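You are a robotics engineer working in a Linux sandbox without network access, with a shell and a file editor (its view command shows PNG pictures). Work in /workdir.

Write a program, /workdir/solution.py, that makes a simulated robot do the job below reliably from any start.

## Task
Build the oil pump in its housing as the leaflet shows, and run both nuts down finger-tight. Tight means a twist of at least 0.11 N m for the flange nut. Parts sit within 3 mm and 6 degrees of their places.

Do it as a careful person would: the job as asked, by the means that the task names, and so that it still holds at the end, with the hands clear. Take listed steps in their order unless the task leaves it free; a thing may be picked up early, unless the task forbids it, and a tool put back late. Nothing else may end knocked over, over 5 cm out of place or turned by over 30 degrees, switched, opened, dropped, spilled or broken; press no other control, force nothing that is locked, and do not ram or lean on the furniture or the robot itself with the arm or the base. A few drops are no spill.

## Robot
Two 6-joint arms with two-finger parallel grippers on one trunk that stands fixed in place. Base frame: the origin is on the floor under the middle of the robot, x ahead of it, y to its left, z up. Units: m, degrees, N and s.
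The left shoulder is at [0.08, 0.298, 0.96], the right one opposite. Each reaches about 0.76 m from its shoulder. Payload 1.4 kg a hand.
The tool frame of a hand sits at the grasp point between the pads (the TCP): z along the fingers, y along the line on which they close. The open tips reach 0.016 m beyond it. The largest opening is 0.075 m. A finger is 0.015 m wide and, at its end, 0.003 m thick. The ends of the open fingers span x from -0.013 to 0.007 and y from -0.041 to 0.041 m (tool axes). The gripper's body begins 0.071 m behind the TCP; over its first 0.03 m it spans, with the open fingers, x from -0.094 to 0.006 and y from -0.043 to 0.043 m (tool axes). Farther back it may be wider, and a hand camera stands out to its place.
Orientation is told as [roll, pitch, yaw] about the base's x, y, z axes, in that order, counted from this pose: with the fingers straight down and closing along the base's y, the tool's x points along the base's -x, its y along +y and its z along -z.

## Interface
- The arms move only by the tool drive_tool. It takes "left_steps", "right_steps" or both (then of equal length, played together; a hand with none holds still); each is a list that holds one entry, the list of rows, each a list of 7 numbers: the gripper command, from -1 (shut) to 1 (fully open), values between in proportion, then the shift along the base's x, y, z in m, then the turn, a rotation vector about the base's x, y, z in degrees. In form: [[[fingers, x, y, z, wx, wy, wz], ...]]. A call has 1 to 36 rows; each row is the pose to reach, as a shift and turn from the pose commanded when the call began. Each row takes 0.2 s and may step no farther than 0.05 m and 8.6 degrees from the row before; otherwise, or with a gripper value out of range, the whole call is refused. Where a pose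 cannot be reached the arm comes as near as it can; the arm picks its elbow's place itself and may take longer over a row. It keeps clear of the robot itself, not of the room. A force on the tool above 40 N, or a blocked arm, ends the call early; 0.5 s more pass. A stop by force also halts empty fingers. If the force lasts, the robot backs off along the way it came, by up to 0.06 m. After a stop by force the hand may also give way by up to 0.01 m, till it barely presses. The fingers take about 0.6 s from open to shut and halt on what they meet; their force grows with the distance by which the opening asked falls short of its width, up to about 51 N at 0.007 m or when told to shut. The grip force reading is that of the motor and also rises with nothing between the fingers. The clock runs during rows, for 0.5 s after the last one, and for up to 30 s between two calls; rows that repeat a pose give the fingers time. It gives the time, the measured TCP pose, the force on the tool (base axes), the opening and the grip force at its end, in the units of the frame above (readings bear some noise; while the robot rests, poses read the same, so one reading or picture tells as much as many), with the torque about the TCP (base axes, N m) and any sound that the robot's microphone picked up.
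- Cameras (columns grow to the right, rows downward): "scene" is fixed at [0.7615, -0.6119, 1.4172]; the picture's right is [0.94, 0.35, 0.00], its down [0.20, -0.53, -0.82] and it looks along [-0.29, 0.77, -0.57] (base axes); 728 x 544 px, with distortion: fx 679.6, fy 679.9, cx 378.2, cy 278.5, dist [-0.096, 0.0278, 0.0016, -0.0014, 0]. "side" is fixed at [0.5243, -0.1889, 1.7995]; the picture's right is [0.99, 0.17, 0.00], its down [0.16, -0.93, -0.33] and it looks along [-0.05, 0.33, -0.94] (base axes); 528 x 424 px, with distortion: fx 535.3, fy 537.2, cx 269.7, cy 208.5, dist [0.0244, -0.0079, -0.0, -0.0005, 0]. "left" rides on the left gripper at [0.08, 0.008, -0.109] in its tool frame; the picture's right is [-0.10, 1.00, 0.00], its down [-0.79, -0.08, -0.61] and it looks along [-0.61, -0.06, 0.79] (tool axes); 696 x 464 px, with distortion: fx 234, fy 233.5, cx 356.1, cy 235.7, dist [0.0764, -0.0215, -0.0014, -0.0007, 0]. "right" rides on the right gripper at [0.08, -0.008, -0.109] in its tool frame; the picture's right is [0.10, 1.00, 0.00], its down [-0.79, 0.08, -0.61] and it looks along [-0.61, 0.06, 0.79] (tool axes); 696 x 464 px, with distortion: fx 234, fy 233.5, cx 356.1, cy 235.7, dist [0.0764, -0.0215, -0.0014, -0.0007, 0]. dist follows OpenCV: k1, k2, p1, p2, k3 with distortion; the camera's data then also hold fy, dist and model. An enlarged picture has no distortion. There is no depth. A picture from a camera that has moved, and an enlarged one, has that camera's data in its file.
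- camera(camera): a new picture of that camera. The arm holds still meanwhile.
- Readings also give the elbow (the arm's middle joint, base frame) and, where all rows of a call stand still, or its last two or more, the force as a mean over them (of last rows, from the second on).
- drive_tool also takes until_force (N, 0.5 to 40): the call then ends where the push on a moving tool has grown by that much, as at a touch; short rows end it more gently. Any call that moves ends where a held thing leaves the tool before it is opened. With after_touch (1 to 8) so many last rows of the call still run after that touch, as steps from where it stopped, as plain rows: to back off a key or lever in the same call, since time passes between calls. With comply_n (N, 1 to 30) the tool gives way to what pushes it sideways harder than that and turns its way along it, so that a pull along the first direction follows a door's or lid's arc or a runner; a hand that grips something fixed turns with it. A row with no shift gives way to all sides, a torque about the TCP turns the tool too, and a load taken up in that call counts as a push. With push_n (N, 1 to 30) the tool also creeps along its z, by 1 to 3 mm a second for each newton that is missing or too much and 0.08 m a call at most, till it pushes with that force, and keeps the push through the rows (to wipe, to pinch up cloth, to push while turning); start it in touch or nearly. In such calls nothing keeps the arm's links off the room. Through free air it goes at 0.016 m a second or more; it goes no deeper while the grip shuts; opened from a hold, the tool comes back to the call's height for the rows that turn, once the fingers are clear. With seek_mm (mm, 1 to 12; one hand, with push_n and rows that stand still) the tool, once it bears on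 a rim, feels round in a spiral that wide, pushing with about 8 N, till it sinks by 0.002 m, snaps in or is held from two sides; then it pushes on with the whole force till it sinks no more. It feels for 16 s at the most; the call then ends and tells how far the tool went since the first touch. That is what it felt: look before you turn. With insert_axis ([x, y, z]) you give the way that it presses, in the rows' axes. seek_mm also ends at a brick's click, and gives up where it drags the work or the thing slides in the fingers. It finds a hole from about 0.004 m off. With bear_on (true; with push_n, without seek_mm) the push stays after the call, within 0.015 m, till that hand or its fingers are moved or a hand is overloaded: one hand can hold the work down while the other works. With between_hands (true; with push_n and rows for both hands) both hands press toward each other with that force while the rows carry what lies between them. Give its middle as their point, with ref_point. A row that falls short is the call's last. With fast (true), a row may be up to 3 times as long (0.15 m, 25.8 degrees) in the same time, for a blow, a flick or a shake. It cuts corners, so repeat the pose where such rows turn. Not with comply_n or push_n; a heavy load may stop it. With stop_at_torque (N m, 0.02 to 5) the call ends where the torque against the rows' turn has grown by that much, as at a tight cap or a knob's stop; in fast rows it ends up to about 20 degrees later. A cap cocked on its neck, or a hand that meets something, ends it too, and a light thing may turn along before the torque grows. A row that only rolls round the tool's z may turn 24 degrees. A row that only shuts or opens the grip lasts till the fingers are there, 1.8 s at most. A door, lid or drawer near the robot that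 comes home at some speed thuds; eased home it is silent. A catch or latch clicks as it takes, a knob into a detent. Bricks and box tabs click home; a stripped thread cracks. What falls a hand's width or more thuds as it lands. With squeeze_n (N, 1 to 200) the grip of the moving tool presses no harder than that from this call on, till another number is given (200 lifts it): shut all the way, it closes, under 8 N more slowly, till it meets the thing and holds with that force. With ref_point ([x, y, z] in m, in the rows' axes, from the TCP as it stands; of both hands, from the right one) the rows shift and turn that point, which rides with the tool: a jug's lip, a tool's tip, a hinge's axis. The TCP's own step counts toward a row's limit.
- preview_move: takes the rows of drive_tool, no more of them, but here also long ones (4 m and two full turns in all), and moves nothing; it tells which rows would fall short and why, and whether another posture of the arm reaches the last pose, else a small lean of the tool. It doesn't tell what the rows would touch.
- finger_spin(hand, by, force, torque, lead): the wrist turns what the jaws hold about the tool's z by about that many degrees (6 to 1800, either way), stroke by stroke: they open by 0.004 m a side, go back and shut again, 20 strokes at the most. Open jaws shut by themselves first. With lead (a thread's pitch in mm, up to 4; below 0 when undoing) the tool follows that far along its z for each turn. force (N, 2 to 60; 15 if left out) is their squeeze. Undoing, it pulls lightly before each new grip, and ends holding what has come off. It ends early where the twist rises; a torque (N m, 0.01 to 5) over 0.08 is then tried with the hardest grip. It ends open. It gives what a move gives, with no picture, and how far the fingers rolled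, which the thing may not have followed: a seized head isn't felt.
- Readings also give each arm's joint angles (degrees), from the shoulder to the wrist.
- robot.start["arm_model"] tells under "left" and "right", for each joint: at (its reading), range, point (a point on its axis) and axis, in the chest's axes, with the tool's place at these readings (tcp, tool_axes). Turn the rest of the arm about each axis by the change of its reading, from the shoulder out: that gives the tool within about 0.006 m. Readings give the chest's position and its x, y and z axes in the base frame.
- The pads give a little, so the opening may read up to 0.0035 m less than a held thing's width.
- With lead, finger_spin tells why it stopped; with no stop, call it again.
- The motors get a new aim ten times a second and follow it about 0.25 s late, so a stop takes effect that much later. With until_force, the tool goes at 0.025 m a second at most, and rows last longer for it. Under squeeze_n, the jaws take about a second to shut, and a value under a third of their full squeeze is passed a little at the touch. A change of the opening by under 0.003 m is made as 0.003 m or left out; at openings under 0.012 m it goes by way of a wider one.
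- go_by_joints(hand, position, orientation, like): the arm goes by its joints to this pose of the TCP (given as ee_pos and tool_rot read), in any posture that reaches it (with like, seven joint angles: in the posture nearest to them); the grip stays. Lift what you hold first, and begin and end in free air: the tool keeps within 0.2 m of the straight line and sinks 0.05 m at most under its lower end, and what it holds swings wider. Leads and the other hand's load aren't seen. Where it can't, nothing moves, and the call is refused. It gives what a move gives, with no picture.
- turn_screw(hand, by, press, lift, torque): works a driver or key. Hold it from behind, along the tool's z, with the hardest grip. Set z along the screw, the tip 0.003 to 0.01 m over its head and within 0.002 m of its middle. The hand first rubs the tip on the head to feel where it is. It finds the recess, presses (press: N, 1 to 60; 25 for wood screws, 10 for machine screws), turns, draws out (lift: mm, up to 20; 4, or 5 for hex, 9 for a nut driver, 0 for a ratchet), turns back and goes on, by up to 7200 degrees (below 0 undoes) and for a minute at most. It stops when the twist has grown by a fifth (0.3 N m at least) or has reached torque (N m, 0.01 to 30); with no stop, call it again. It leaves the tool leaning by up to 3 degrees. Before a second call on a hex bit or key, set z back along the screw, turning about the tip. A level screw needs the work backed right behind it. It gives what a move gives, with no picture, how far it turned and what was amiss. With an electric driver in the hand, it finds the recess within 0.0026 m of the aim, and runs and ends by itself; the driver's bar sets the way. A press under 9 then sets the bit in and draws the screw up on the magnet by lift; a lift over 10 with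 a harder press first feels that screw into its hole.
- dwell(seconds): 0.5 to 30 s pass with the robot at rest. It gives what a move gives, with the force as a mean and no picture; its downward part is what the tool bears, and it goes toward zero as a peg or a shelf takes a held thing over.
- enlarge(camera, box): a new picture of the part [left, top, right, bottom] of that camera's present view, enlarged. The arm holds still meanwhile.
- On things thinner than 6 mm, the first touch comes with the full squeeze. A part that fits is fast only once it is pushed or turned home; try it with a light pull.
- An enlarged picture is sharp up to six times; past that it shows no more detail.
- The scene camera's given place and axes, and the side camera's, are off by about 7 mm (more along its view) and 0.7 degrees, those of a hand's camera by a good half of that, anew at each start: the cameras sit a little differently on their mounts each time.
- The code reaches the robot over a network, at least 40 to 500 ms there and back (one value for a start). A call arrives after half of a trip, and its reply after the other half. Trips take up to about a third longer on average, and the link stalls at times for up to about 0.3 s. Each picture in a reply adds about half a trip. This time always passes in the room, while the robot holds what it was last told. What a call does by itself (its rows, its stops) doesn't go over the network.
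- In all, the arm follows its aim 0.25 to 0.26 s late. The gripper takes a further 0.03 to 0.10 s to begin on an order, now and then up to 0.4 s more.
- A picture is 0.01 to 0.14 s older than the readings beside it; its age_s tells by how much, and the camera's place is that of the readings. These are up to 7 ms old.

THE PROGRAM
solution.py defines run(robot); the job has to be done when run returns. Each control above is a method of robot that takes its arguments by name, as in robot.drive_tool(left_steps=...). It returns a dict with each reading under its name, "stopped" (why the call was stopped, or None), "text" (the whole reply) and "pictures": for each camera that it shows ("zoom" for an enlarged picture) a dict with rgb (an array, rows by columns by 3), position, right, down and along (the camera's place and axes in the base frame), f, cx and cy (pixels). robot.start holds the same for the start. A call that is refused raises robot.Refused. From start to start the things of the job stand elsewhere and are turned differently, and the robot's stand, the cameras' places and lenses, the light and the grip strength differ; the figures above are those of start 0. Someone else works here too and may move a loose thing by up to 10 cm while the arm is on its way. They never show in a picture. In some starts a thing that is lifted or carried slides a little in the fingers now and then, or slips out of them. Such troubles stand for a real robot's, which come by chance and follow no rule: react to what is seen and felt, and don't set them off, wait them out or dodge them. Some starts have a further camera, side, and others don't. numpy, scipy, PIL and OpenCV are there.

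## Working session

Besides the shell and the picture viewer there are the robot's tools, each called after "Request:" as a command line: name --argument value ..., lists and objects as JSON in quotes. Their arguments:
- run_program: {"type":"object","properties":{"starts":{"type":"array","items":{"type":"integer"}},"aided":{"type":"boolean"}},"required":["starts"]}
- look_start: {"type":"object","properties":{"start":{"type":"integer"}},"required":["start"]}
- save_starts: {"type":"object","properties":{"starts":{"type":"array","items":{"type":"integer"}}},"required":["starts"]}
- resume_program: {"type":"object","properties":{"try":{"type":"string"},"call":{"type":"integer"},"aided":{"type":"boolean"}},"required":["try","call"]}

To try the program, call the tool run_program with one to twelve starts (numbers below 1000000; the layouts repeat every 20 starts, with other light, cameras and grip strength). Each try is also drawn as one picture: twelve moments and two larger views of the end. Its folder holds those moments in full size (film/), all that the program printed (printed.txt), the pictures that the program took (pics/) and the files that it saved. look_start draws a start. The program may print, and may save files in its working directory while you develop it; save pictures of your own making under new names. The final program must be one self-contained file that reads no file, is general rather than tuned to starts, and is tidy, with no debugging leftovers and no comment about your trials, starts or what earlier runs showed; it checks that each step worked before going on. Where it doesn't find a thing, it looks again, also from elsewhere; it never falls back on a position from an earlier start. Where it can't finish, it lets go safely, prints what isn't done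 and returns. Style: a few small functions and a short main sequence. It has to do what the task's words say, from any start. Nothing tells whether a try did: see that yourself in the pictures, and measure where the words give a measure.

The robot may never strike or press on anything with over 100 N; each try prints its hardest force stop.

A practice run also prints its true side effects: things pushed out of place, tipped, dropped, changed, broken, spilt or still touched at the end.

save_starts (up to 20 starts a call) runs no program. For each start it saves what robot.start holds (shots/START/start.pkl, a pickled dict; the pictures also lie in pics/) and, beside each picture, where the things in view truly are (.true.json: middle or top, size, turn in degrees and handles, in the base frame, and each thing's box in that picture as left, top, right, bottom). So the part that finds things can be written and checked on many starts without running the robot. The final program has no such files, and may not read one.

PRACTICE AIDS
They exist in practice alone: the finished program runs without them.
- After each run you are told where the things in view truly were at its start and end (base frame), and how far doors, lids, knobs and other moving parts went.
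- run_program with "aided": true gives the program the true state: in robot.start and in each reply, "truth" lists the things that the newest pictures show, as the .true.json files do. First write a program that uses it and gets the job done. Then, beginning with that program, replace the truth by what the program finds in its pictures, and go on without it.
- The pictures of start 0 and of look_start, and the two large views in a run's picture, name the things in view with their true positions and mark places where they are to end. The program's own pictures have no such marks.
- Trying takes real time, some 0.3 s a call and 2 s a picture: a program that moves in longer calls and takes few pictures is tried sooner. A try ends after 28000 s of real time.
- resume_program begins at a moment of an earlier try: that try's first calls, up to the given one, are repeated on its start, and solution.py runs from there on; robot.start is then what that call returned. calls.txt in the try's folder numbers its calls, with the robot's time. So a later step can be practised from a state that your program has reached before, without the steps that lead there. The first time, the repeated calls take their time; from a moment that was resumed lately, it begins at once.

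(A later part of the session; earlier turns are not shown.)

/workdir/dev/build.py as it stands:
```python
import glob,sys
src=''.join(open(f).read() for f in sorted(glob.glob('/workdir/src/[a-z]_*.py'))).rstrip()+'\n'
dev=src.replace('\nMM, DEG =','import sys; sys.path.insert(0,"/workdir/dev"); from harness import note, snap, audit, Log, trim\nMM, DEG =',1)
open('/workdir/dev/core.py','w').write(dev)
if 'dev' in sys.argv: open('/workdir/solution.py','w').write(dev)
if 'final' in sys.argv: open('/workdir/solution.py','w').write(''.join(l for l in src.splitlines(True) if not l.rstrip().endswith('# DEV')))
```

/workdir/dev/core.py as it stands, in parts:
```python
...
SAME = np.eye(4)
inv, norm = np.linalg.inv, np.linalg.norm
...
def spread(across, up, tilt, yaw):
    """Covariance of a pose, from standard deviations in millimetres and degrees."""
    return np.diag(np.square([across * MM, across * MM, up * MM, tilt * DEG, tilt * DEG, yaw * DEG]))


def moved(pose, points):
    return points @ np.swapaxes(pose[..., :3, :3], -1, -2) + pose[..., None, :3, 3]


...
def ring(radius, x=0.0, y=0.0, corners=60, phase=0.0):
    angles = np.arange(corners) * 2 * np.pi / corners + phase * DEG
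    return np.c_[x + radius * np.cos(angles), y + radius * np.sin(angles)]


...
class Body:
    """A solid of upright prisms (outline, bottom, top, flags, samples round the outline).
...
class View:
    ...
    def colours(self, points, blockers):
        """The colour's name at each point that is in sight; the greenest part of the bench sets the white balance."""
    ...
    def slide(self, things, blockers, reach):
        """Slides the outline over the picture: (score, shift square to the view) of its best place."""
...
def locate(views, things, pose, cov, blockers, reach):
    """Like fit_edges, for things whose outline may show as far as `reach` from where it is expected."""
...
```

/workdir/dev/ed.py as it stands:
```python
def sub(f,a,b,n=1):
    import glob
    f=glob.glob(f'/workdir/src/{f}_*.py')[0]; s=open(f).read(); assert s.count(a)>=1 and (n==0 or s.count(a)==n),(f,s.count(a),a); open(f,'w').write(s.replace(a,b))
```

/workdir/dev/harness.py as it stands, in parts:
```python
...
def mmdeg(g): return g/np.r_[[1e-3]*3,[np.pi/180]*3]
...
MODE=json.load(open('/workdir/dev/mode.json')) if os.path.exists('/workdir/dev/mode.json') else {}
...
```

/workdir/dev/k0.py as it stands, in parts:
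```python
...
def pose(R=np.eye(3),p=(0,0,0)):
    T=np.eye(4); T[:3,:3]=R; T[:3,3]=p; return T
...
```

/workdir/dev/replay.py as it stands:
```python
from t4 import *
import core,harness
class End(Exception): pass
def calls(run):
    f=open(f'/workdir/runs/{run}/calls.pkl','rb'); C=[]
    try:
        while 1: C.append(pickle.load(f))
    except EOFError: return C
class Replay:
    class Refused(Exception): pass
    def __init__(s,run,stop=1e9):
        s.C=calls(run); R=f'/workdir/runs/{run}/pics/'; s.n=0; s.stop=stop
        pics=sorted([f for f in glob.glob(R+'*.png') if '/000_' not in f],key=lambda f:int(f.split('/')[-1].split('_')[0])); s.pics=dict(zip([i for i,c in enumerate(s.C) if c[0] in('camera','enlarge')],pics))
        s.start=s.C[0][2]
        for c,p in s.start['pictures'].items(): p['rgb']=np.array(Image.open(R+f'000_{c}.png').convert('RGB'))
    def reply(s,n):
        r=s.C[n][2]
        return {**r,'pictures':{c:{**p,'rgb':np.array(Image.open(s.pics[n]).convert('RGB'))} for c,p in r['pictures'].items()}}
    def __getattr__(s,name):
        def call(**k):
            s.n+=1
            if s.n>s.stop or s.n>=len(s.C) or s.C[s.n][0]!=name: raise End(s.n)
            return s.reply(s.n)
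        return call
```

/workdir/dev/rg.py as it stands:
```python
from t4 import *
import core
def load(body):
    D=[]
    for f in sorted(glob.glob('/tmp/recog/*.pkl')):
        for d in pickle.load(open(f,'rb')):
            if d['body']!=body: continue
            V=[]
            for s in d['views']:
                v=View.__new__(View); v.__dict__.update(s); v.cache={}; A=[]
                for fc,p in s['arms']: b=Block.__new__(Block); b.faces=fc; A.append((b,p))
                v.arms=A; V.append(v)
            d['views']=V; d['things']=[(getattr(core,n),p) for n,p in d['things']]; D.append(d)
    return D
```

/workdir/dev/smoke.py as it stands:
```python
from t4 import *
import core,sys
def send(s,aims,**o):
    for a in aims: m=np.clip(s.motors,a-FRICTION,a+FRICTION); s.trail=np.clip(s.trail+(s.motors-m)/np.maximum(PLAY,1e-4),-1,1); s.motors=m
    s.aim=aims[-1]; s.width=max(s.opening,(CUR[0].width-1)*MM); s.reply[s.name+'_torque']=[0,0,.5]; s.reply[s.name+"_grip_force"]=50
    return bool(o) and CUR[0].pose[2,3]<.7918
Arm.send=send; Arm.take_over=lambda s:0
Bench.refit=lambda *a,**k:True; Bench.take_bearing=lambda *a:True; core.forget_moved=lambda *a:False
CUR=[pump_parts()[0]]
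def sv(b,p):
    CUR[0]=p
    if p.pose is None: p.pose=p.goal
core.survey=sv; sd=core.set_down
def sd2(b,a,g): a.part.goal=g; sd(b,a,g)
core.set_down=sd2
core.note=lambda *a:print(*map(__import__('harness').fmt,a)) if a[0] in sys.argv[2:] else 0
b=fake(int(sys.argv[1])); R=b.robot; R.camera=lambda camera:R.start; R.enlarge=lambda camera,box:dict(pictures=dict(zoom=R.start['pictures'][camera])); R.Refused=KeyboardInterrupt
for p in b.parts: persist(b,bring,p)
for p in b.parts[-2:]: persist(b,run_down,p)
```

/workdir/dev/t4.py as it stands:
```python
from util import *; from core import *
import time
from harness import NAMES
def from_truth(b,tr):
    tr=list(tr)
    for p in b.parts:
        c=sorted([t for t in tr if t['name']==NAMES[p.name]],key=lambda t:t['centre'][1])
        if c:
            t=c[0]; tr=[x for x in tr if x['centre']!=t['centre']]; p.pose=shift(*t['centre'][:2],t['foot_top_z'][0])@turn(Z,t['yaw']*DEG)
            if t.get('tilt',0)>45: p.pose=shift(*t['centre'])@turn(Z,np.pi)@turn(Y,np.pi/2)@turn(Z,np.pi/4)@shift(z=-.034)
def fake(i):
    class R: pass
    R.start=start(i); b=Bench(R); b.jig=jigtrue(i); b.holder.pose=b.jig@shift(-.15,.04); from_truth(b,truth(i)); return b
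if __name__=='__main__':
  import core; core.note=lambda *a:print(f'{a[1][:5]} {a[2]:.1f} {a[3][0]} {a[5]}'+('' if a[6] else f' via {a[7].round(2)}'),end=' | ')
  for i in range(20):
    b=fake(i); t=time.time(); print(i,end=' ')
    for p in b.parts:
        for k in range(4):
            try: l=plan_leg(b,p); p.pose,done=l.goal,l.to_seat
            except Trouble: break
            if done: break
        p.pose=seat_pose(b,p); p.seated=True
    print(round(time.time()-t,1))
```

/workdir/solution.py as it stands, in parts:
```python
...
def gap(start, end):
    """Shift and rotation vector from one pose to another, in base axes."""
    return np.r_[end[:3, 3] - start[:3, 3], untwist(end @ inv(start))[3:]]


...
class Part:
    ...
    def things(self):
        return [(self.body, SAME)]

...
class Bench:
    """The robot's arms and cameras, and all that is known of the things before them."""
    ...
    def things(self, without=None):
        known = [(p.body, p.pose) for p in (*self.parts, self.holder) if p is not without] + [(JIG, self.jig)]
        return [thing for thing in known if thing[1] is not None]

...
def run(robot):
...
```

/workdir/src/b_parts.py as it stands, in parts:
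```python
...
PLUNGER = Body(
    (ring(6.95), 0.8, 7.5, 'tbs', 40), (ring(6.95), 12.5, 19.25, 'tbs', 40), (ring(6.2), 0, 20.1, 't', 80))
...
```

```bash
cd /workdir/dev; cat > /tmp/s.py <<'E'
from rg import *
cov=spread(20,.5,1,8)
for name,B in (('SPRING',Body((ring(6.25),.55,21.45,'tbs',48),rounded=True)),('PLUNGER',PLUNGER)):
  for d in [d for d in load(name) if d['res'][0]>0.5]:
    views=d['views']; bl=d['things']; reach=.015
    ranked = sorted(d['guesses'], key=lambda pose: -sum(view.slide([(B, pose)], bl, reach)[0] for view in views))
    o=[]
    for up in True,False:
        fits=max(([locate([v],[(B,SAME)],p,cov,bl,reach) for v in views] for p in [p for p in ranked if (p[2,2]>.5)==up][:3]),key=lambda fs:sum(f.quality for f in fs))
        col=[np.mean(v.colours(moved(f.pose,0.7*B.skin+.3*B.middle),())==('blue' if name=='SPRING' else 'yellow')).round(2).item() for f,v in zip(fits,views)]
        o.append(([round(f.quality,2) for f in fits],round(norm(fits[0].pose[:3,3]-fits[-1].pose[:3,3]).item()*1e3,1),col))
    print(name[:2],d['run'][-8:],o)
E
PYTHONPATH=.:$PYTHONPATH python /tmp/s.py
```

```text
SP start614 [([1.0, 0.92], 0.8, [1.0, 1.0]), ([0.59, 0.34], 7.7, [0.91, 0.54])]
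SP start620 [([0.87, 0.99], 1.5, [0.88, 0.93]), ([0.8, 0.35], 8.3, [0.89, 0.57])]
SP start622 [([0.62, 0.92], 2.9, [0.78, 0.93]), ([0.44, 0.79], 22.1, [0.75, 0.92])]
SP start624 [([1.0, 0.87], 0.4, [1.0, 0.95]), ([0.44, 0.85], 12.5, [0.57, 0.89])]
SP start625 [([0.94, 0.94], 2.3, [1.0, 0.85]), ([0.33, 0.74], 13.8, [0.31, 0.87])]
SP start627 [([1.0, 0.91], 0.9, [0.99, 0.89]), ([0.39, 0.92], 10.6, [0.55, 0.91])]
SP start628 [([1.0, 1.0], 0.7, [1.0, 0.99]), ([0.53, 0.54], 6.9, [0.55, 1.0])]
SP start630 [([0.74, 0.93], 1.8, [0.79, 0.95]), ([0.57, 0.89], 1.6, [0.8, 0.97])]
SP start634 [([0.6, 1.0], 1.9, [0.77, 1.0]), ([0.57, 0.34], 3.4, [0.85, 0.87])]
SP start635 [([0.73, 0.93], 1.7, [0.82, 0.96]), ([0.52, 0.66], 3.3, [0.52, 1.0])]
SP start636 [([0.77, 0.9], 1.7, [0.89, 0.92]), ([0.46, 0.87], 2.2, [0.53, 0.96])]
SP start638 [([0.73, 0.68], 3.8, [0.9, 0.93]), ([0.67, 0.38], 33.6, [0.56, 0.74])]
SP start411 [([0.7, 0.71], 2.6, [0.82, 0.87]), ([0.28, 0.51], 14.8, [0.49, 0.87])]
SP start414 [([0.63, 0.81], 2.6, [0.79, 0.74]), ([0.53, 0.46], 15.4, [0.84, 0.43])]
SP start414 [([0.88, 0.81], 0.6, [0.75, 0.84]), ([0.49, 0.74], 12.5, [0.44, 0.86])]
SP start418 [([0.73, 0.7], 3.7, [0.92, 0.92]), ([0.53, 0.55], 22.4, [0.46, 0.92])]
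SP start509 [([0.8, 0.85], 2.8, [0.78, 0.88]), ([0.33, 0.71], 22.1, [0.35, 0.88])]
SP start531 [([0.68], 0.0, [0.84]), ([0.49], 0.0, [0.85])]
SP start532 [([0.73, 0.85], 1.0, [0.84, 0.96]), ([0.41, 0.85], 9.2, [0.41, 0.93])]
SP start625 [([0.94], 0.0, [0.84]), ([0.71], 0.0, [0.86])]
SP start630 [([0.71, 0.91], 1.3, [0.8, 0.93]), ([0.63, 0.7], 2.1, [0.78, 0.93])]
SP start630 [([0.7, 0.9], 4.2, [0.82, 0.95]), ([0.33, 0.83], 10.0, [0.45, 0.97])]
SP start634 [([0.6, 0.68], 2.8, [0.79, 0.76]), ([0.44, 0.45], 37.3, [0.29, 0.23])]
SP start634 [([0.71, 0.83], 1.2, [0.76, 0.79]), ([0.73, 0.45], 14.8, [0.77, 0.44])]
SP 2_start9 [([0.72, 0.79], 3.0, [0.75, 0.78]), ([0.46, 0.73], 13.5, [0.33, 0.86])]
PL start614 [([0.8, 0.89], 0.8, [1.0, 1.0]), ([0.39, 0.57], 6.8, [0.69, 1.0])]
PL start620 [([0.89, 0.9], 1.9, [1.0, 1.0]), ([0.3, 0.58], 5.6, [1.0, 1.0])]
PL start622 [([0.87, 0.8], 3.4, [1.0, 1.0]), ([0.47, 0.28], 11.2, [1.0, 0.99])]
PL start624 [([0.89, 0.77], 2.6, [1.0, 1.0]), ([0.32, 0.3], 4.2, [1.0, 0.88])]
PL start625 [([0.83, 0.87], 1.9, [1.0, 1.0]), ([0.28, 0.44], 26.2, [0.83, 0.25])]
PL start627 [([0.9, 0.89], 1.6, [1.0, 1.0]), ([0.48, 0.42], 9.1, [1.0, 1.0])]
PL start628 [([0.88, 0.87], 1.5, [1.0, 1.0]), ([0.4, 0.53], 18.1, [0.96, 1.0])]
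PL start630 [([0.68, 0.91], 1.5, [1.0, 1.0]), ([0.5, 0.49], 9.9, [0.69, 1.0])]
PL start634 [([0.89, 0.76], 2.2, [1.0, 1.0]), ([0.45, 0.39], 11.4, [0.96, 0.69])]
PL start635 [([0.86, 0.88], 2.0, [1.0, 1.0]), ([0.51, 0.43], 17.4, [0.94, 1.0])]
PL start636 [([0.77, 0.93], 0.4, [1.0, 1.0]), ([0.36, 0.49], 10.4, [0.64, 1.0])]
PL start638 [([0.92, 0.84], 4.6, [1.0, 1.0]), ([0.35, 0.42], 17.1, [0.71, 0.92])]
PL start411 [([0.88, 0.92], 1.9, [1.0, 1.0]), ([0.45, 0.29], 14.6, [0.93, 1.0])]
PL start414 [([0.93], 0.0, [1.0]), ([0.43], 0.0, [0.99])]
PL start418 [([0.94], 0.0, [1.0]), ([0.46], 0.0, [0.69])]
PL start509 [([0.91, 0.92], 2.9, [1.0, 1.0]), ([0.23, 0.49], 10.7, [0.79, 1.0])]
PL start531 [([0.9], 0.0, [1.0]), ([0.47], 0.0, [1.0])]
PL start532 [([0.89, 0.87], 1.8, [1.0, 1.0]), ([0.5, 0.33], 14.1, [0.94, 0.97])]
PL start625 [([0.87], 0.0, [1.0]), ([0.41], 0.0, [0.25])]
PL start630 [([0.89], 0.0, [1.0]), ([0.49], 0.0, [1.0])]
PL start634 [([0.91], 0.0, [1.0]), ([0.51], 0.0, [0.69])]
PL 2_start9 [([0.92, 0.95], 2.8, [1.0, 1.0]), ([0.25, 0.49], 18.3, [0.67, 1.0])]
```

```bash
cd /workdir/dev; cat > /tmp/s.py <<'E'
from replay import *
import harness,importlib.util,sys,os
from multiprocessing import Pool
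harness.MODE.clear()
def one(run):
    spec=importlib.util.spec_from_file_location('s'+run,f'/workdir/runs/{run}/solution.py'); m=importlib.util.module_from_spec(spec); sys.modules['s'+run]=m; spec.loader.exec_module(m)
    last=max([int(l[1:].split()[0]) for l in open(f'/workdir/runs/{run}/log.txt') if 'refit spring' in l])
    R=Replay(run,stop=last); r0=m.Bench.refit; B=m.Body((ring(6.25),.55,21.45,'tbs',48),rounded=True); o=[]
    def rf(s,views,part,cov,reach,least=1):
        if part.name=='spring':
            F=[]
            for th in part.things,[(B,SAME)]:
                f=m.locate(views,th,part.pose,cov,s.things(part),reach); F.append(m.locate(views,th,f.pose,cov,s.things(part),reach))
            o.append(f'{run} {R.n} {np.round(F[0].shares,2)} {np.round(F[1].shares,2)} {harness.mmdeg(gap(F[0].pose,F[1].pose))}')
        return r0(s,views,part,cov,reach,least)
    m.Bench.refit=rf; m.note=lambda *a:0; m.snap=lambda *a,**k:0; m.audit=lambda *a:0; m.Log=lambda r:r; m.print=lambda *a:0
    try: m.run(R)
    except End as e: pass
    print('\n'.join(o),flush=True)
with Pool(2) as p: p.map(one,['032_start630','030_start622','030_start627','030_start636'],1)
E
OMP_NUM_THREADS=1 OPENBLAS_NUM_THREADS=1 PYTHONPATH=.:$PYTHONPATH timeout 560 python /tmp/s.py
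```

```text
030_start622 257 [0.73] [0.71] [-0.93 -1.03  0.99 -0.2   0.01  2.06]
030_start622 260 [0.72] [0.7] [-1.63 -1.47  0.85  0.03 -0.09  0.04]
030_start622 272 [0.69 0.55] [0.71 0.63] [ 0.02 -0.17 -0.4  -0.68  0.02  0.27]
030_start622 285 [0.77 0.52] [0.79 0.62] [-0.02 -0.12 -0.48  0.13  1.   -1.16]
030_start622 290 [0.69 0.59] [0.71 0.75] [-0.06 -0.01 -0.44  0.44  0.89 -0.23]
030_start622 296 [0.79 0.5 ] [0.79 0.62] [-0.07  0.02 -0.44  0.74  1.08 -0.56]
030_start622 301 [0.78 0.59] [0.81 0.64] [-0.01 -0.18 -0.45 -0.93  0.45 -0.42]
030_start622 306 [0.77 0.59] [0.77 0.65] [-0.08  0.01 -0.44  0.85  1.18 -0.23]
030_start622 315 [0.67 0.75] [0.67 0.75] [-0.    0.01  0.35  0.01  0.01  0.08]
032_start630 210 [0.37] [0.39] [ 1.72  2.86 -0.55 -0.07  0.03 -2.61]
032_start630 222 [0.74] [0.71] [-2.86  1.36  1.45 -0.23 -0.47  1.94]
032_start630 226 [0.68] [0.7] [-0.06  0.15  0.37  0.18 -0.05 -0.28]
032_start630 235 [0.62 0.86] [0.74 0.84] [-0.01  0.06 -0.37  0.16  0.73  0.45]
032_start630 244 [0.62 0.8 ] [0.7  0.71] [ 0.11 -0.1  -0.04 -0.5  -1.4  -0.18]
032_start630 251 [0.65 0.86] [0.73 0.83] [ 0.13 -0.22 -0.02 -2.07 -2.77 -0.01]
032_start630 260 [0.87 0.49] [0.83 0.51] [-0.04  0.03  0.36  0.04  0.19  1.16]
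030_start627 213 [0.72] [0.72] [-1.15  0.09  0.93 -0.02  0.31  0.6 ]
030_start627 216 [0.73] [0.74] [-0.72  0.05  0.62 -0.09  0.02  0.19]
030_start627 225 [0.59 0.84] [0.73 0.82] [-0.11  0.12 -0.37  0.46  1.18  0.48]
030_start627 236 [0.49 0.92] [0.69 0.92] [-0.04  0.01 -0.34  0.58 -0.11 -0.01]
030_start627 243 [0.49 0.94] [0.81 0.96] [ 0.01  0.   -0.28  1.1  -0.54 -0.12]
030_start627 253 [0.88 0.65] [0.9  0.65] [-0.03  0.15  0.27  0.61  0.47 -3.  ]
030_start636 219 [0.86] [0.89] [-0.41 -0.26  0.6  -0.04  0.41  0.25]
030_start636 224 [0.79] [0.8] [-0.43 -0.41  0.58  0.    0.06  0.04]
030_start636 231 [0.7  0.67] [0.67 0.92] [ 0.1  -0.15 -0.26 -1.83 -1.    0.54]
030_start636 241 [0.76 0.7 ] [0.78 0.88] [ 0.02 -0.01 -0.41  0.23 -0.26 -0.32]
030_start636 248 [0.81 0.66] [0.79 0.83] [ 0.   -0.04 -0.38 -0.11 -0.   -0.31]
030_start636 253 [0.82 0.65] [0.79 0.93] [-0.01  0.   -0.36  1.75  0.72  0.53]
030_start636 261 [0.73 0.68] [0.79 0.92] [-0.07  0.27 -0.42  4.86  1.61 -0.79]
030_start636 270 [0.78 0.57] [0.75 0.84] [-0.05  0.11 -0.46  1.91  0.78  0.15]
030_start636 280 [0.55 0.88] [0.55 0.88] [-0.    0.02  0.31  0.09  0.04 -0.21]
```

```bash
cd /workdir; for r in runs/03[02]_*; do grep -E "refit spring" $r/log.txt | head -2 | cut -d' ' -f5- | tr '\n' ' '; echo; done
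```

```text
[0.86] [ 3.2   0.27 -1.48  0.36 -0.58 -0.29] [0.75] [ 0.42 -0.79  0.13 -0.06 -0.06 -0.13] 
[0.73] [ 2.15  1.83 -0.85 -0.25 -0.26 -2.21] [0.72] [ 0.96  0.71  0.41 -0.16 -0.07  0.01] 
[0.81] [ 2.51 -0.97 -0.02 -0.46 -0.18 -1.1 ] [0.68] [-0.88 -1.8   0.26 -0.14 -0.11 -0.13] 
[0.79] [ 3.02  2.79 -0.92 -0.3  -0.2   0.93] [0.74] [-0.07 -0.5   0.07 -0.12 -0.07 -0.11] 
[0.72] [ 2.45  0.41 -1.04 -0.81 -0.2  -0.92] [0.73] [-0.06 -0.93  0.13 -0.01 -0.01 -0.27] 
[0.67] [ 3.52 -0.25 -1.45 -0.46 -0.14 -1.35] [0.73] [-0.15 -0.54  0.52 -0.07 -0.03 -0.27] 
[0.7] [ 3.44 -1.78 -1.15 -0.41  0.47 -2.11] [0.68] [-1.57 -1.32  0.97  0.05 -0.09 -0.15] 
[0.68] [ 2.    0.55 -0.64 -0.69  0.02 -2.4 ] [0.71] [-0.79 -3.17  1.11  0.14 -0.14  0.42] 
[0.67] [ 2.57 -1.42 -0.8  -0.23 -0.26 -0.53] [0.77] [ 0.36 -0.16  0.42 -0.05  0.09 -0.14] 
[0.86] [ 1.82  1.38 -1.07  0.13 -0.64 -0.93] [0.79] [ 0.02  0.23  0.38  0.12  0.01 -0.05] 
[0.77] [ 2.07 -1.31 -0.25  0.02 -0.55 -0.11] [0.65] [ 0.63  1.23 -0.28  0.01 -0.03 -0.1 ] 
[0.84] [ 1.01 -5.12 -1.55 -0.75  0.17  0.54] [0.75] [0.49 0.15 0.14 0.03 0.02 0.33] 
[0.79] [ 0.94 -0.4  -0.45 -0.36 -0.22 -1.  ] [0.69] [-1.45 -2.74  0.5   0.06 -0.19 -0.22] 
[0.82] [ 1.12 -1.21  0.14  0.07 -0.6  -1.44] [0.71] [ 0.98  1.65 -0.19  0.01 -0.01 -0.12] 
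[0.76] [ 2.37 -0.04 -0.89 -0.4   0.52 -0.29] [0.76] [-1.03 -1.78  0.82  0.06 -0.01 -0.21] 
[0.75] [ 0.52 -4.59 -1.2  -0.29  0.13 -2.07] [0.77] [-1.37 -1.24  0.39 -0.05  0.05 -0.28] 
[0.7] [ 2.38  0.64 -0.21  0.15  0.04 -1.12] [0.76] [-0.81 -2.77  1.49  0.09 -0.05 -0.69] 
[0.78] [ 2.6   2.92 -1.53  0.22  0.06  0.4 ] [0.78] [-2.17  1.08  0.03 -0.14 -0.13  0.48] 
[0.37] [-0.48 -3.44  0.24  0.11 -0.05  3.04] [0.74] [ 3.18 -1.38 -1.21 -0.35  0.45 -1.35] 
```

```bash
cd /workdir/dev; cat > /tmp/e.py <<'E'
from ed import sub
sub('b','''ring(6.25), 0.2, 21.8''','''ring(6.25), 0.55, 21.45''')
E
PYTHONPATH=.:$PYTHONPATH python /tmp/e.py; python build.py dev; cat mode.json; timeout 500 python smoke.py 3 plan TROUBLE
```

```text
{"noside":1}
plan outer rotor 1.3856 right 252 30 True [ 0.52 -0.13  0.78]
plan inner rotor 1.066 right 108 30 True [ 0.52 -0.13  0.76]
plan plunger 1.9552 right 222 36 True [ 0.54 -0.09  0.78]
plan spring 4.1241 right 210 45 True [ 0.54 -0.09  0.78]
plan cover 0.9966 right 90 24 True [ 0.52 -0.13  0.79]
plan first nut 2.1507 right 30 24 True [ 0.54 -0.18  0.8 ]
plan second nut 2.497 right 270 30 True [ 0.5  -0.08  0.8 ]
```

Request:
run_program --starts '[634,9,630,640,652,659,651,654]'

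```text
start 634: the program ran to its end; ended at 1643 s after 797 calls; force stops 0; side effects: none; picture: runs/033_start634/film.png
truly, at the start (base frame, m): outer rotor middle [0.642, -0.073, 0.75], turned -111.0 degrees; inner rotor middle [0.474, 0.153, 0.753], turned -89.0 degrees; relief plunger middle [0.564, 0.196, 0.75], turned -156.0 degrees; relief spring middle [0.671, 0.027, 0.751], turned 116.0 degrees; pump cover middle [0.416, 0.043, 0.752], turned 76.0 degrees; flange nut middle [0.526, -0.233, 0.745], turned 8.0 degrees; flange nut middle [0.405, -0.3, 0.745], turned -98.0 degrees; panel cover middle [0.49, -0.47, 0.768], turned -90.0 degrees
truly, at the end (base frame, m): outer rotor middle [0.52, -0.031, 0.774], turned -90.0 degrees; inner rotor middle [0.52, -0.034, 0.79], turned -180.0 degrees; relief plunger middle [0.54, 0.01, 0.76], turned -168.0 degrees; relief spring middle [0.54, 0.009, 0.781], turned 77.0 degrees; pump cover middle [0.52, -0.031, 0.796], turned -90.0 degrees; flange nut middle [0.537, -0.077, 0.796], turned 40.0 degrees; flange nut middle [0.503, 0.017, 0.796], turned -65.0 degrees; panel cover middle [0.49, -0.47, 0.768], turned -90.0 degrees; horn relay middle [0.63, -0.548, 0.764], turned -90.0 degrees; pump relay middle [0.63, -0.496, 0.764], turned -90.0 degrees; fan relay middle [0.63, -0.444, 0.764], turned -90.0 degrees; fan relay middle [0.63, -0.392, 0.764], turned -90.0 degrees
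(practice: side camera hidden)
The pump is built and both nuts are tight.

start 9: the program ran to its end; ended at 1537 s after 711 calls; force stops 0; side effects: none; picture: runs/033_start9/film.png
truly, at the start (base frame, m): outer rotor middle [0.376, 0.038, 0.75], turned 9.0 degrees; inner rotor middle [0.351, -0.23, 0.774], turned 80.0 degrees; relief plunger middle [0.456, 0.03, 0.75], turned 48.0 degrees; relief spring middle [0.599, 0.089, 0.751], turned -173.0 degrees; pump cover middle [0.558, -0.301, 0.752], turned 29.0 degrees; flange nut middle [0.411, -0.279, 0.745], turned -135.0 degrees; flange nut middle [0.495, 0.002, 0.745], turned -64.0 degrees
truly, at the end (base frame, m): outer rotor middle [0.52, -0.13, 0.774], turned -16.0 degrees; inner rotor middle [0.52, -0.134, 0.79], turned 94.0 degrees; relief plunger middle [0.54, -0.09, 0.76], turned 54.0 degrees; relief spring middle [0.54, -0.089, 0.781], turned 175.0 degrees; pump cover middle [0.519, -0.13, 0.796], turned -90.0 degrees; flange nut middle [0.537, -0.177, 0.796], turned -158.0 degrees; flange nut middle [0.503, -0.083, 0.796], turned -71.0 degrees; panel cover middle [0.49, -0.57, 0.768], turned -90.0 degrees; fan relay middle [0.63, -0.492, 0.764], turned -90.0 degrees; fan relay middle [0.63, -0.544, 0.764], turned -90.0 degrees; pump relay middle [0.63, -0.596, 0.764], turned -90.0 degrees; horn relay middle [0.63, -0.648, 0.764], turned -90.0 degrees
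(practice: side camera hidden)
Setback: stopped in row 10 (right hand): the held thing left the tool; the commanded pose is now the measured one
The pump is built and both nuts are tight.

start 630: the program ran to its end; ended at 1523 s after 723 calls; force stops 0; side effects: none; picture: runs/033_start630/film.png
truly, at the start (base frame, m): outer rotor middle [0.425, 0.131, 0.75], turned 42.0 degrees; inner rotor middle [0.349, -0.191, 0.774], turned -150.0 degrees; relief plunger middle [0.432, -0.232, 0.75], turned 155.0 degrees; relief spring middle [0.555, 0.11, 0.751], turned -142.0 degrees; pump cover middle [0.618, -0.259, 0.752], turned 84.0 degrees; flange nut middle [0.485, 0.031, 0.745], turned -112.0 degrees; flange nut middle [0.385, -0.298, 0.745], turned 1.0 degrees; panel cover middle [0.49, -0.57, 0.768], turned -90.0 degrees
truly, at the end (base frame, m): outer rotor middle [0.52, -0.13, 0.774], turned -17.0 degrees; inner rotor middle [0.52, -0.134, 0.79], turned -179.0 degrees; relief plunger middle [0.54, -0.09, 0.76], turned 177.0 degrees; relief spring middle [0.54, -0.091, 0.781], turned -155.0 degrees; pump cover middle [0.519, -0.13, 0.796], turned -90.0 degrees; flange nut middle [0.503, -0.083, 0.796], turned -138.0 degrees; flange nut middle [0.537, -0.177, 0.796], turned 20.0 degrees; panel cover middle [0.49, -0.57, 0.768], turned -90.0 degrees; fan relay middle [0.63, -0.492, 0.764], turned -90.0 degrees; fan relay middle [0.63, -0.544, 0.764], turned -90.0 degrees; pump relay middle [0.63, -0.596, 0.764], turned -90.0 degrees; horn relay middle [0.63, -0.648, 0.764], turned -90.0 degrees
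(practice: side camera hidden)
Setback: something has been moved
The pump is built and both nuts are tight.

start 640: the program ran to its end; ended at 1339 s after 678 calls; force stops 0; side effects: none; picture: runs/033_start640/film.png
truly, at the start (base frame, m): outer rotor middle [0.551, 0.341, 0.75], turned 132.0 degrees; inner rotor middle [0.457, 0.005, 0.774], turned -114.0 degrees; relief plunger middle [0.368, 0.198, 0.75], turned 29.0 degrees; relief spring middle [0.385, 0.444, 0.751], turned -139.0 degrees; pump cover middle [0.679, 0.012, 0.752], turned 45.0 degrees; flange nut middle [0.62, 0.153, 0.745], turned -19.0 degrees; flange nut middle [0.529, 0.1, 0.745], turned -14.0 degrees
truly, at the end (base frame, m): outer rotor middle [0.53, 0.205, 0.774], turned 99.0 degrees; inner rotor middle [0.533, 0.203, 0.79], turned -44.0 degrees; relief plunger middle [0.516, 0.248, 0.76], turned 38.0 degrees; relief spring middle [0.516, 0.248, 0.781], turned -167.0 degrees; pump cover middle [0.53, 0.206, 0.796], turned -45.0 degrees; flange nut middle [0.485, 0.226, 0.796], turned 13.0 degrees; flange nut middle [0.576, 0.184, 0.796], turned -66.0 degrees
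(practice: side camera hidden)
Setback: the cover is not where it was
The pump is built and both nuts are tight.

start 652: the program ran to its end; ended at 1753 s after 908 calls; force stops 0; side effects: none; picture: runs/033_start652/film.png
truly, at the start (base frame, m): outer rotor middle [0.395, 0.156, 0.75], turned -50.0 degrees; inner rotor middle [0.288, 0.146, 0.774], turned 50.0 degrees; relief plunger middle [0.52, 0.31, 0.75], turned -32.0 degrees; relief spring middle [0.633, 0.197, 0.751], turned -94.0 degrees; pump cover middle [0.616, 0.005, 0.752], turned -84.0 degrees; flange nut middle [0.372, 0.085, 0.745], turned 59.0 degrees; flange nut middle [0.435, -0.007, 0.745], turned -46.0 degrees; panel cover middle [0.49, -0.37, 0.768], turned -90.0 degrees; pump relay middle [0.63, -0.396, 0.764], turned -90.0 degrees; horn relay middle [0.63, -0.448, 0.764], turned -90.0 degrees; fan relay middle [0.63, -0.344, 0.764], turned -90.0 degrees; fan relay middle [0.63, -0.292, 0.764], turned -90.0 degrees
truly, at the end (base frame, m): outer rotor middle [0.52, 0.07, 0.774], turned -19.0 degrees; inner rotor middle [0.52, 0.066, 0.79], turned 90.0 degrees; relief plunger middle [0.54, 0.109, 0.76], turned -58.0 degrees; relief spring middle [0.539, 0.109, 0.781], turned -98.0 degrees; pump cover middle [0.52, 0.069, 0.796], turned -90.0 degrees; flange nut middle [0.503, 0.117, 0.796], turned 45.0 degrees; flange nut middle [0.537, 0.023, 0.796], turned -69.0 degrees; panel cover middle [0.49, -0.37, 0.768], turned -90.0 degrees; horn relay middle [0.63, -0.448, 0.764], turned -90.0 degrees; pump relay middle [0.63, -0.396, 0.764], turned -90.0 degrees; fan relay middle [0.63, -0.344, 0.764], turned -90.0 degrees
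(practice: side camera hidden)
The pump is built and both nuts are tight.

start 659: the program ran to its end; ended at 1374 s after 689 calls; force stops 0; side effects: none; picture: runs/033_start659/film.png
truly, at the start (base frame, m): outer rotor middle [0.517, -0.06, 0.75], turned -69.0 degrees; inner rotor middle [0.44, 0.229, 0.774], turned -163.0 degrees; relief plunger middle [0.639, 0.235, 0.75], turned -161.0 degrees; relief spring middle [0.506, 0.259, 0.751], turned 17.0 degrees; pump cover middle [0.417, -0.171, 0.752], turned 0.0 degrees; flange nut middle [0.437, 0.076, 0.745], turned 40.0 degrees; flange nut middle [0.465, 0.169, 0.745], turned -9.0 degrees; panel cover middle [0.49, -0.37, 0.768], turned -90.0 degrees; horn relay middle [0.63, -0.448, 0.764], turned -90.0 degrees; pump relay middle [0.63, -0.396, 0.764], turned -90.0 degrees; fan relay middle [0.63, -0.344, 0.764], turned -90.0 degrees; fan relay middle [0.63, -0.292, 0.764], turned -90.0 degrees
truly, at the end (base frame, m): outer rotor middle [0.52, 0.07, 0.774], turned -18.0 degrees; inner rotor middle [0.52, 0.067, 0.79], turned 180.0 degrees; relief plunger middle [0.54, 0.109, 0.76], turned -169.0 degrees; relief spring middle [0.54, 0.109, 0.781], turned 5.0 degrees; pump cover middle [0.519, 0.07, 0.796], turned -90.0 degrees; flange nut middle [0.537, 0.023, 0.796], turned 41.0 degrees; flange nut middle [0.503, 0.117, 0.796], turned 31.0 degrees; panel cover middle [0.49, -0.37, 0.768], turned -90.0 degrees; horn relay middle [0.63, -0.448, 0.764], turned -90.0 degrees; pump relay middle [0.63, -0.396, 0.764], turned -90.0 degrees; fan relay middle [0.63, -0.344, 0.764], turned -90.0 degrees; fan relay middle [0.63, -0.292, 0.764], turned -90.0 degrees
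(practice: side camera hidden)
Setback: something has been moved
The pump is built and both nuts are tight.

start 651: the program ran to its end; ended at 1504 s after 802 calls; force stops 0; side effects: none; picture: runs/033_start651/film.png
truly, at the start (base frame, m): outer rotor middle [0.387, 0.219, 0.75], turned -143.0 degrees; inner rotor middle [0.536, 0.272, 0.774], turned 134.0 degrees; relief plunger middle [0.483, 0.341, 0.75], turned -141.0 degrees; relief spring middle [0.403, -0.076, 0.751], turned 120.0 degrees; pump cover middle [0.625, 0.007, 0.752], turned -88.0 degrees; flange nut middle [0.303, -0.189, 0.745], turned -73.0 degrees; flange nut middle [0.504, 0.157, 0.745], turned -178.0 degrees; panel cover middle [0.49, -0.42, 0.768], turned -90.0 degrees; fan relay middle [0.63, -0.394, 0.764], turned -90.0 degrees; pump relay middle [0.63, -0.446, 0.764], turned -90.0 degrees; fan relay middle [0.63, -0.342, 0.764], turned -90.0 degrees; horn relay middle [0.63, -0.498, 0.764], turned -90.0 degrees
truly, at the end (base frame, m): outer rotor middle [0.52, 0.02, 0.774], turned -163.0 degrees; inner rotor middle [0.52, 0.016, 0.79], turned 88.0 degrees; relief plunger middle [0.54, 0.06, 0.76], turned 176.0 degrees; relief spring middle [0.54, 0.059, 0.781], turned 146.0 degrees; pump cover middle [0.519, 0.019, 0.796], turned -90.0 degrees; flange nut middle [0.537, -0.027, 0.796], turned -27.0 degrees; flange nut middle [0.503, 0.067, 0.796], turned 156.0 degrees; panel cover middle [0.49, -0.42, 0.768], turned -90.0 degrees; horn relay middle [0.63, -0.498, 0.764], turned -90.0 degrees; pump relay middle [0.63, -0.446, 0.764], turned -90.0 degrees; fan relay middle [0.63, -0.394, 0.764], turned -90.0 degrees; fan relay middle [0.63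, -0.342, 0.764], turned -90.0 degrees
(practice: side camera hidden)
Setback: stopped in row 10 (left hand): the held thing left the tool; the commanded pose is now the measured one
The pump is built and both nuts are tight.

start 654: the program ran to its end; ended at 1777 s after 857 calls; force stops 0; side effects: none; picture: runs/033_start654/film.png
truly, at the start (base frame, m): outer rotor middle [0.642, -0.073, 0.75], turned -111.0 degrees; inner rotor middle [0.474, 0.153, 0.753], turned -89.0 degrees; relief plunger middle [0.564, 0.196, 0.75], turned -156.0 degrees; relief spring middle [0.671, 0.027, 0.751], turned 116.0 degrees; pump cover middle [0.416, 0.043, 0.752], turned 76.0 degrees; flange nut middle [0.526, -0.233, 0.745], turned 8.0 degrees; flange nut middle [0.405, -0.3, 0.745], turned -98.0 degrees
truly, at the end (base frame, m): outer rotor middle [0.52, -0.03, 0.774], turned -89.0 degrees; inner rotor middle [0.52, -0.034, 0.79], turned 2.0 degrees; relief plunger middle [0.54, 0.01, 0.76], turned 179.0 degrees; relief spring middle [0.541, 0.009, 0.781], turned 111.0 degrees; pump cover middle [0.52, -0.031, 0.796], turned -90.0 degrees; flange nut middle [0.503, 0.017, 0.796], turned 60.0 degrees; flange nut middle [0.537, -0.077, 0.796], turned -88.0 degrees; panel cover middle [0.49, -0.47, 0.768], turned -90.0 degrees; pump relay middle [0.63, -0.496, 0.764], turned -90.0 degrees; horn relay middle [0.63, -0.548, 0.764], turned -90.0 degrees; fan relay middle [0.63, -0.444, 0.764], turned -90.0 degrees; fan relay middle [0.63, -0.392, 0.764], turned -90.0 degrees
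(practice: side camera hidden)
Setback: something has been moved
Setback: the spring is not where it was
The pump is built and both nuts are tight.
```

```bash
cd /workdir; grep -E "AT spring|refit spring|recognise 12|TROUBLE|vote spring|plan spring" runs/033_start654/log.txt | cut -c1-140 | sed -n 1,40p; echo; grep -E "AT cover|refit cover|TROUBLE|plan cover" runs/033_start640/log.txt | cut -c1-140 | head -14; cd dev; ./nutstat 033
```

```text
[50 81] recognise 12 [0.66, 0.9] [[674.0, 32.0, 740.0], [674.0, 30.0, 740.0]]
[52 81] recognise 12 [0.41, 0.4] [[396.0, -302.0, 747.0], [396.0, -302.0, 747.0]]
[54 81] recognise 12 [0.9, 0.88] [[570.0, 202.0, 740.0], [569.0, 201.0, 740.0]]
[56 81]   AT spring [-57.1, 150.9, 11.0] 91.6 0.2
[60 112] vote spring 0.6769
[136 238] vote spring 0.8006
[136 238]   AT spring [-57.1, 150.9, 11.0] 91.6 0.2
[140 251] vote spring 0.5055
[162 294] vote spring 0.8163
[163 294]   AT spring [-57.1, 150.9, 11.0] 91.6 0.2
[167 306] vote spring 0.6168
[231 418] vote spring 0.7881
[231 418]   AT spring [-57.1, 150.9, 11.0] 91.6 0.2
[235 427] vote spring 0.6725
[235 427] TROUBLE something has been moved
[240 436] vote spring 0.7818
[242 436] recognise 12 [0.91, 0.85] [[595.0, 270.0, 740.0], [593.0, 270.0, 740.0]]
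[242 436]   AT spring [-57.1, 150.9, 11.0] 91.6 0.2
[246 448] vote spring 0.7165
[283 517] vote spring 0.8383
[283 517]   AT spring [-57.1, 150.9, 11.0] 91.6 0.2
[283 517] plan spring 5.744 left 342 45 True [0.54 0.01 0.78]
[287 528] vote spring 0.6198
[288 528] refit spring [0.72] [ 0.1   2.65 -3.07  0.17 -0.24 -3.4 ]
[291 534] refit spring [0.4] [ 0.54 -0.44  0.48 -0.05  0.05  0.22]
[291 534] TROUBLE the spring is not where it was
[299 545] recognise 12 [0.56, 0.93] [[674.0, 33.0, 740.0], [674.0, 30.0, 740.0]]
[299 545]   AT spring [-56.9, 150.8, 11.0] 90.2 0.2
[299 545] plan spring 7.2133 left 324 45 True [0.54 0.01 0.78]
[303 558] vote spring 0.7267
[304 558] refit spring [0.76] [ 0.14  0.06  0.08 -0.1  -0.1   1.39]
[307 564] refit spring [0.69] [-0.21 -2.77 -0.17  0.08 -0.02  0.51]
[317 586] refit spring [0.8  0.82] [-0.35  0.43  0.47 -3.06 -0.43 -0.48]
[328 602] refit spring [0.56 0.95] [-0.04  0.31  0.21  3.76  0.09  0.19]
[338 616] refit spring [0.74 0.93] [-0.04  0.02 -0.1  -0.86  0.34  0.23]
[348 639] refit spring [0.85 0.63] [ 0.32 -0.27 -0.54  1.26  2.02  0.64]

[56 77]   AT cover [241.9, -31.4, 12.3] 90.3 0.1
[102 161]   AT cover [241.9, -31.4, 12.3] 90.3 0.1
[150 234]   AT cover [241.9, -31.4, 12.3] 90.3 0.1
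[193 300]   AT cover [241.9, -31.4, 12.3] 90.3 0.1
[251 380]   AT cover [241.9, -31.4, 12.3] 90.3 0.1
[251 380] plan cover 11.1908 left 312 51 True [0.52 0.2  0.79]
[251 380] plan cover 7.9553 left 300 51 False [0.36 0.   0.74]
[257 392] refit cover [0.87] [ 0.63  1.68 -1.19  0.09  0.03  0.24]
[259 395] refit cover [0.81] [0.22 0.31 0.55 0.01 0.03 0.04]
[265 408] refit cover [0.74] [-0.44 -1.56 -0.09 -2.27  0.16  6.5 ]
[277 428]   AT cover [27.9, -262.8, 12.0] 21.1 0.4
[277 428] plan cover 1.0654 left 6 24 True [0.52 0.2  0.79]
[282 439] refit cover [0.18] [ 0.11 -0.68  0.84 -0.04 -0.29 -0.3 ]
[282 439] TROUBLE the cover is not where it was
033_start630 1/180/18/24 h51.59 185->180 x6 n0/14 |  1/180/30/24 h51.40 134->131 x4 n0/14 | 
033_start634 1/120/60/30 h51.45 121->98 x12 n0/19 |  0/120/0/36 h51.45 120->113 x8 n0/19 | 
033_start640 0/120/336/30 h51.27 119->90 x14 n0/19 |  0/180/306/24 h51.40 143->141 x4 n0/14 | 
033_start651 1/120/66/36 h51.32 87->84 x4 n0/20 |  0/180/336/24 h51.66 185->177 x6 n0/14 | 
033_start652 1/60/96/36 h51.53 18->13 x6 n0/38 |  0/180/342/18 h51.59 185->183 x4 n0/14 | 
033_start654 1/120/60/30 h51.33 92->90 x4 n0/20 |  0/120/0/36 h51.49 120->117 x4 n0/20 | 
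033_start659 0/120/0/30 h51.66 120->100 x14 n0/19 |  0/180/342/24 h51.51 182->168 x14 n0/13 | 
033_start9 1/180/18/24 h51.37 127->123 x6 n0/14 |  1/180/30/24 h51.23 140->138 x4 n0/14 | 
```

```bash
cd /workdir; dev/lg 033_start640 277 292 spots | grep -E "cover|TROUBLE"; python - <<'E'
import cv2,numpy as np
S='runs/033_start654/snap/'
cv2.imwrite('view/a.png',np.vstack([np.hstack([cv2.imread(S+f) for f in fs]) for fs in (('0288_refit_spring.jpg','0291_refit_spring.jpg'),('0304_refit_spring.jpg','0307_refit_spring.jpg'))]))
E
```

```text
[277 428]   AT cover [27.9, -262.8, 12.0] 21.1 0.4
[277 428] plan cover 1.0654 left 6 24 True [0.52 0.2  0.79]
[281 439] vote cover 0.308
[282 439] refit cover [0.18] [ 0.11 -0.68  0.84 -0.04 -0.29 -0.3 ]
[282 439] TROUBLE the cover is not where it was
[289 448]   AT cover [78.8, -266.4, 12.1] 21.0 0.4
[289 448] plan cover 1.1341 left 6 24 True [0.52 0.2  0.79]
```

View /workdir/view/a.png

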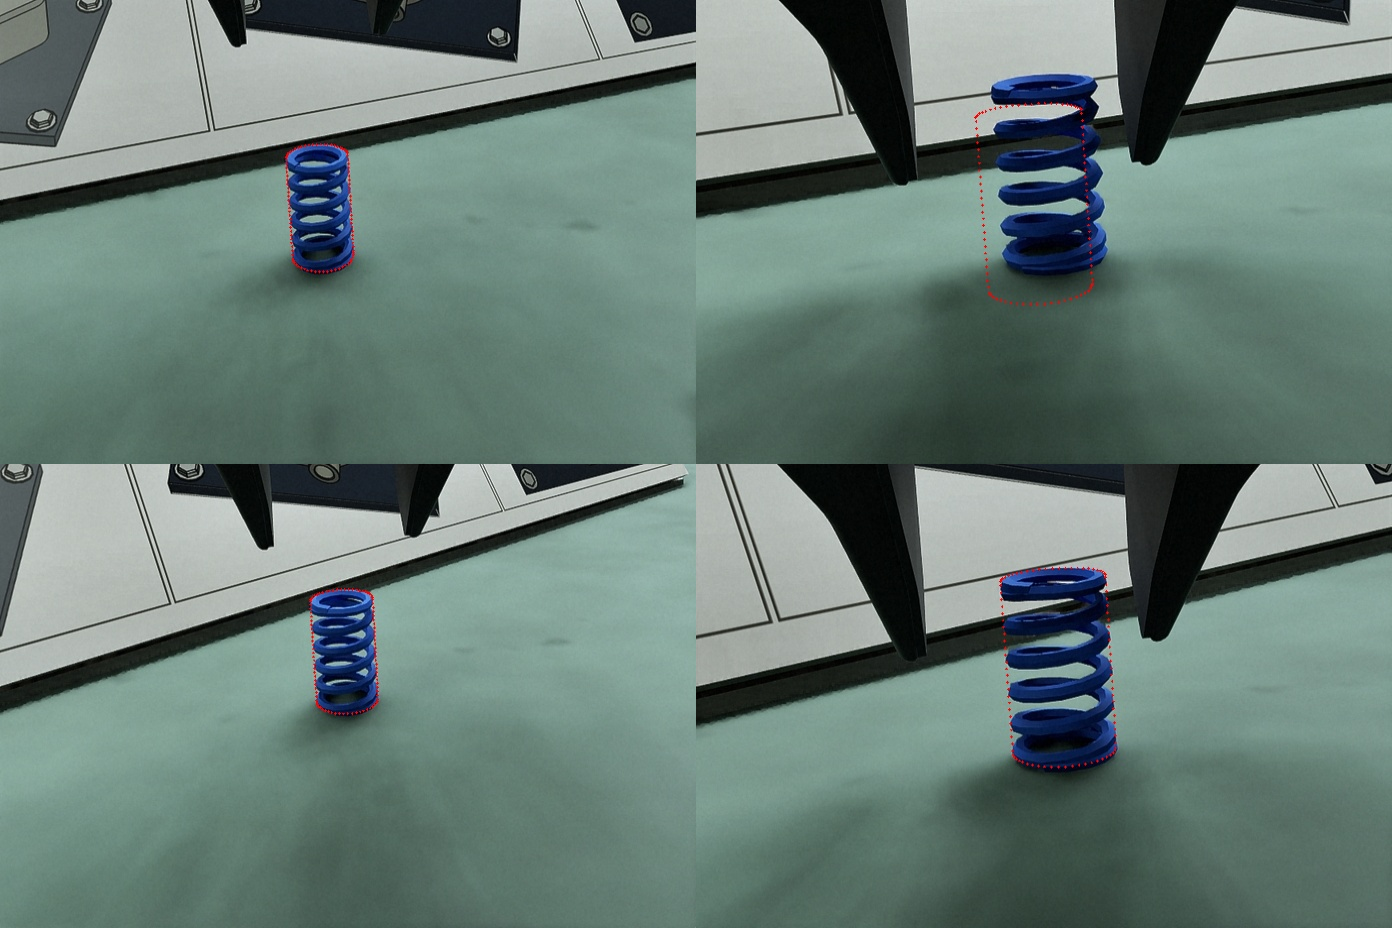

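```bash
cd /workdir/dev; rm -f mode.json; python build.py final; cd ..; cp solution.py dev/final34.py; grep -nE "note\(|snap\(|audit\(|Log\(|trim\(|DEV|harness|open\(|truth" solution.py; awk 'length>120' solution.py; python -m pyflakes solution.py 2>&1 | head; python -c "import solution; print('ok')"; wc -l solution.py
```

```text
python3.13: No module named pyflakes
ok
1692 solution.py
```

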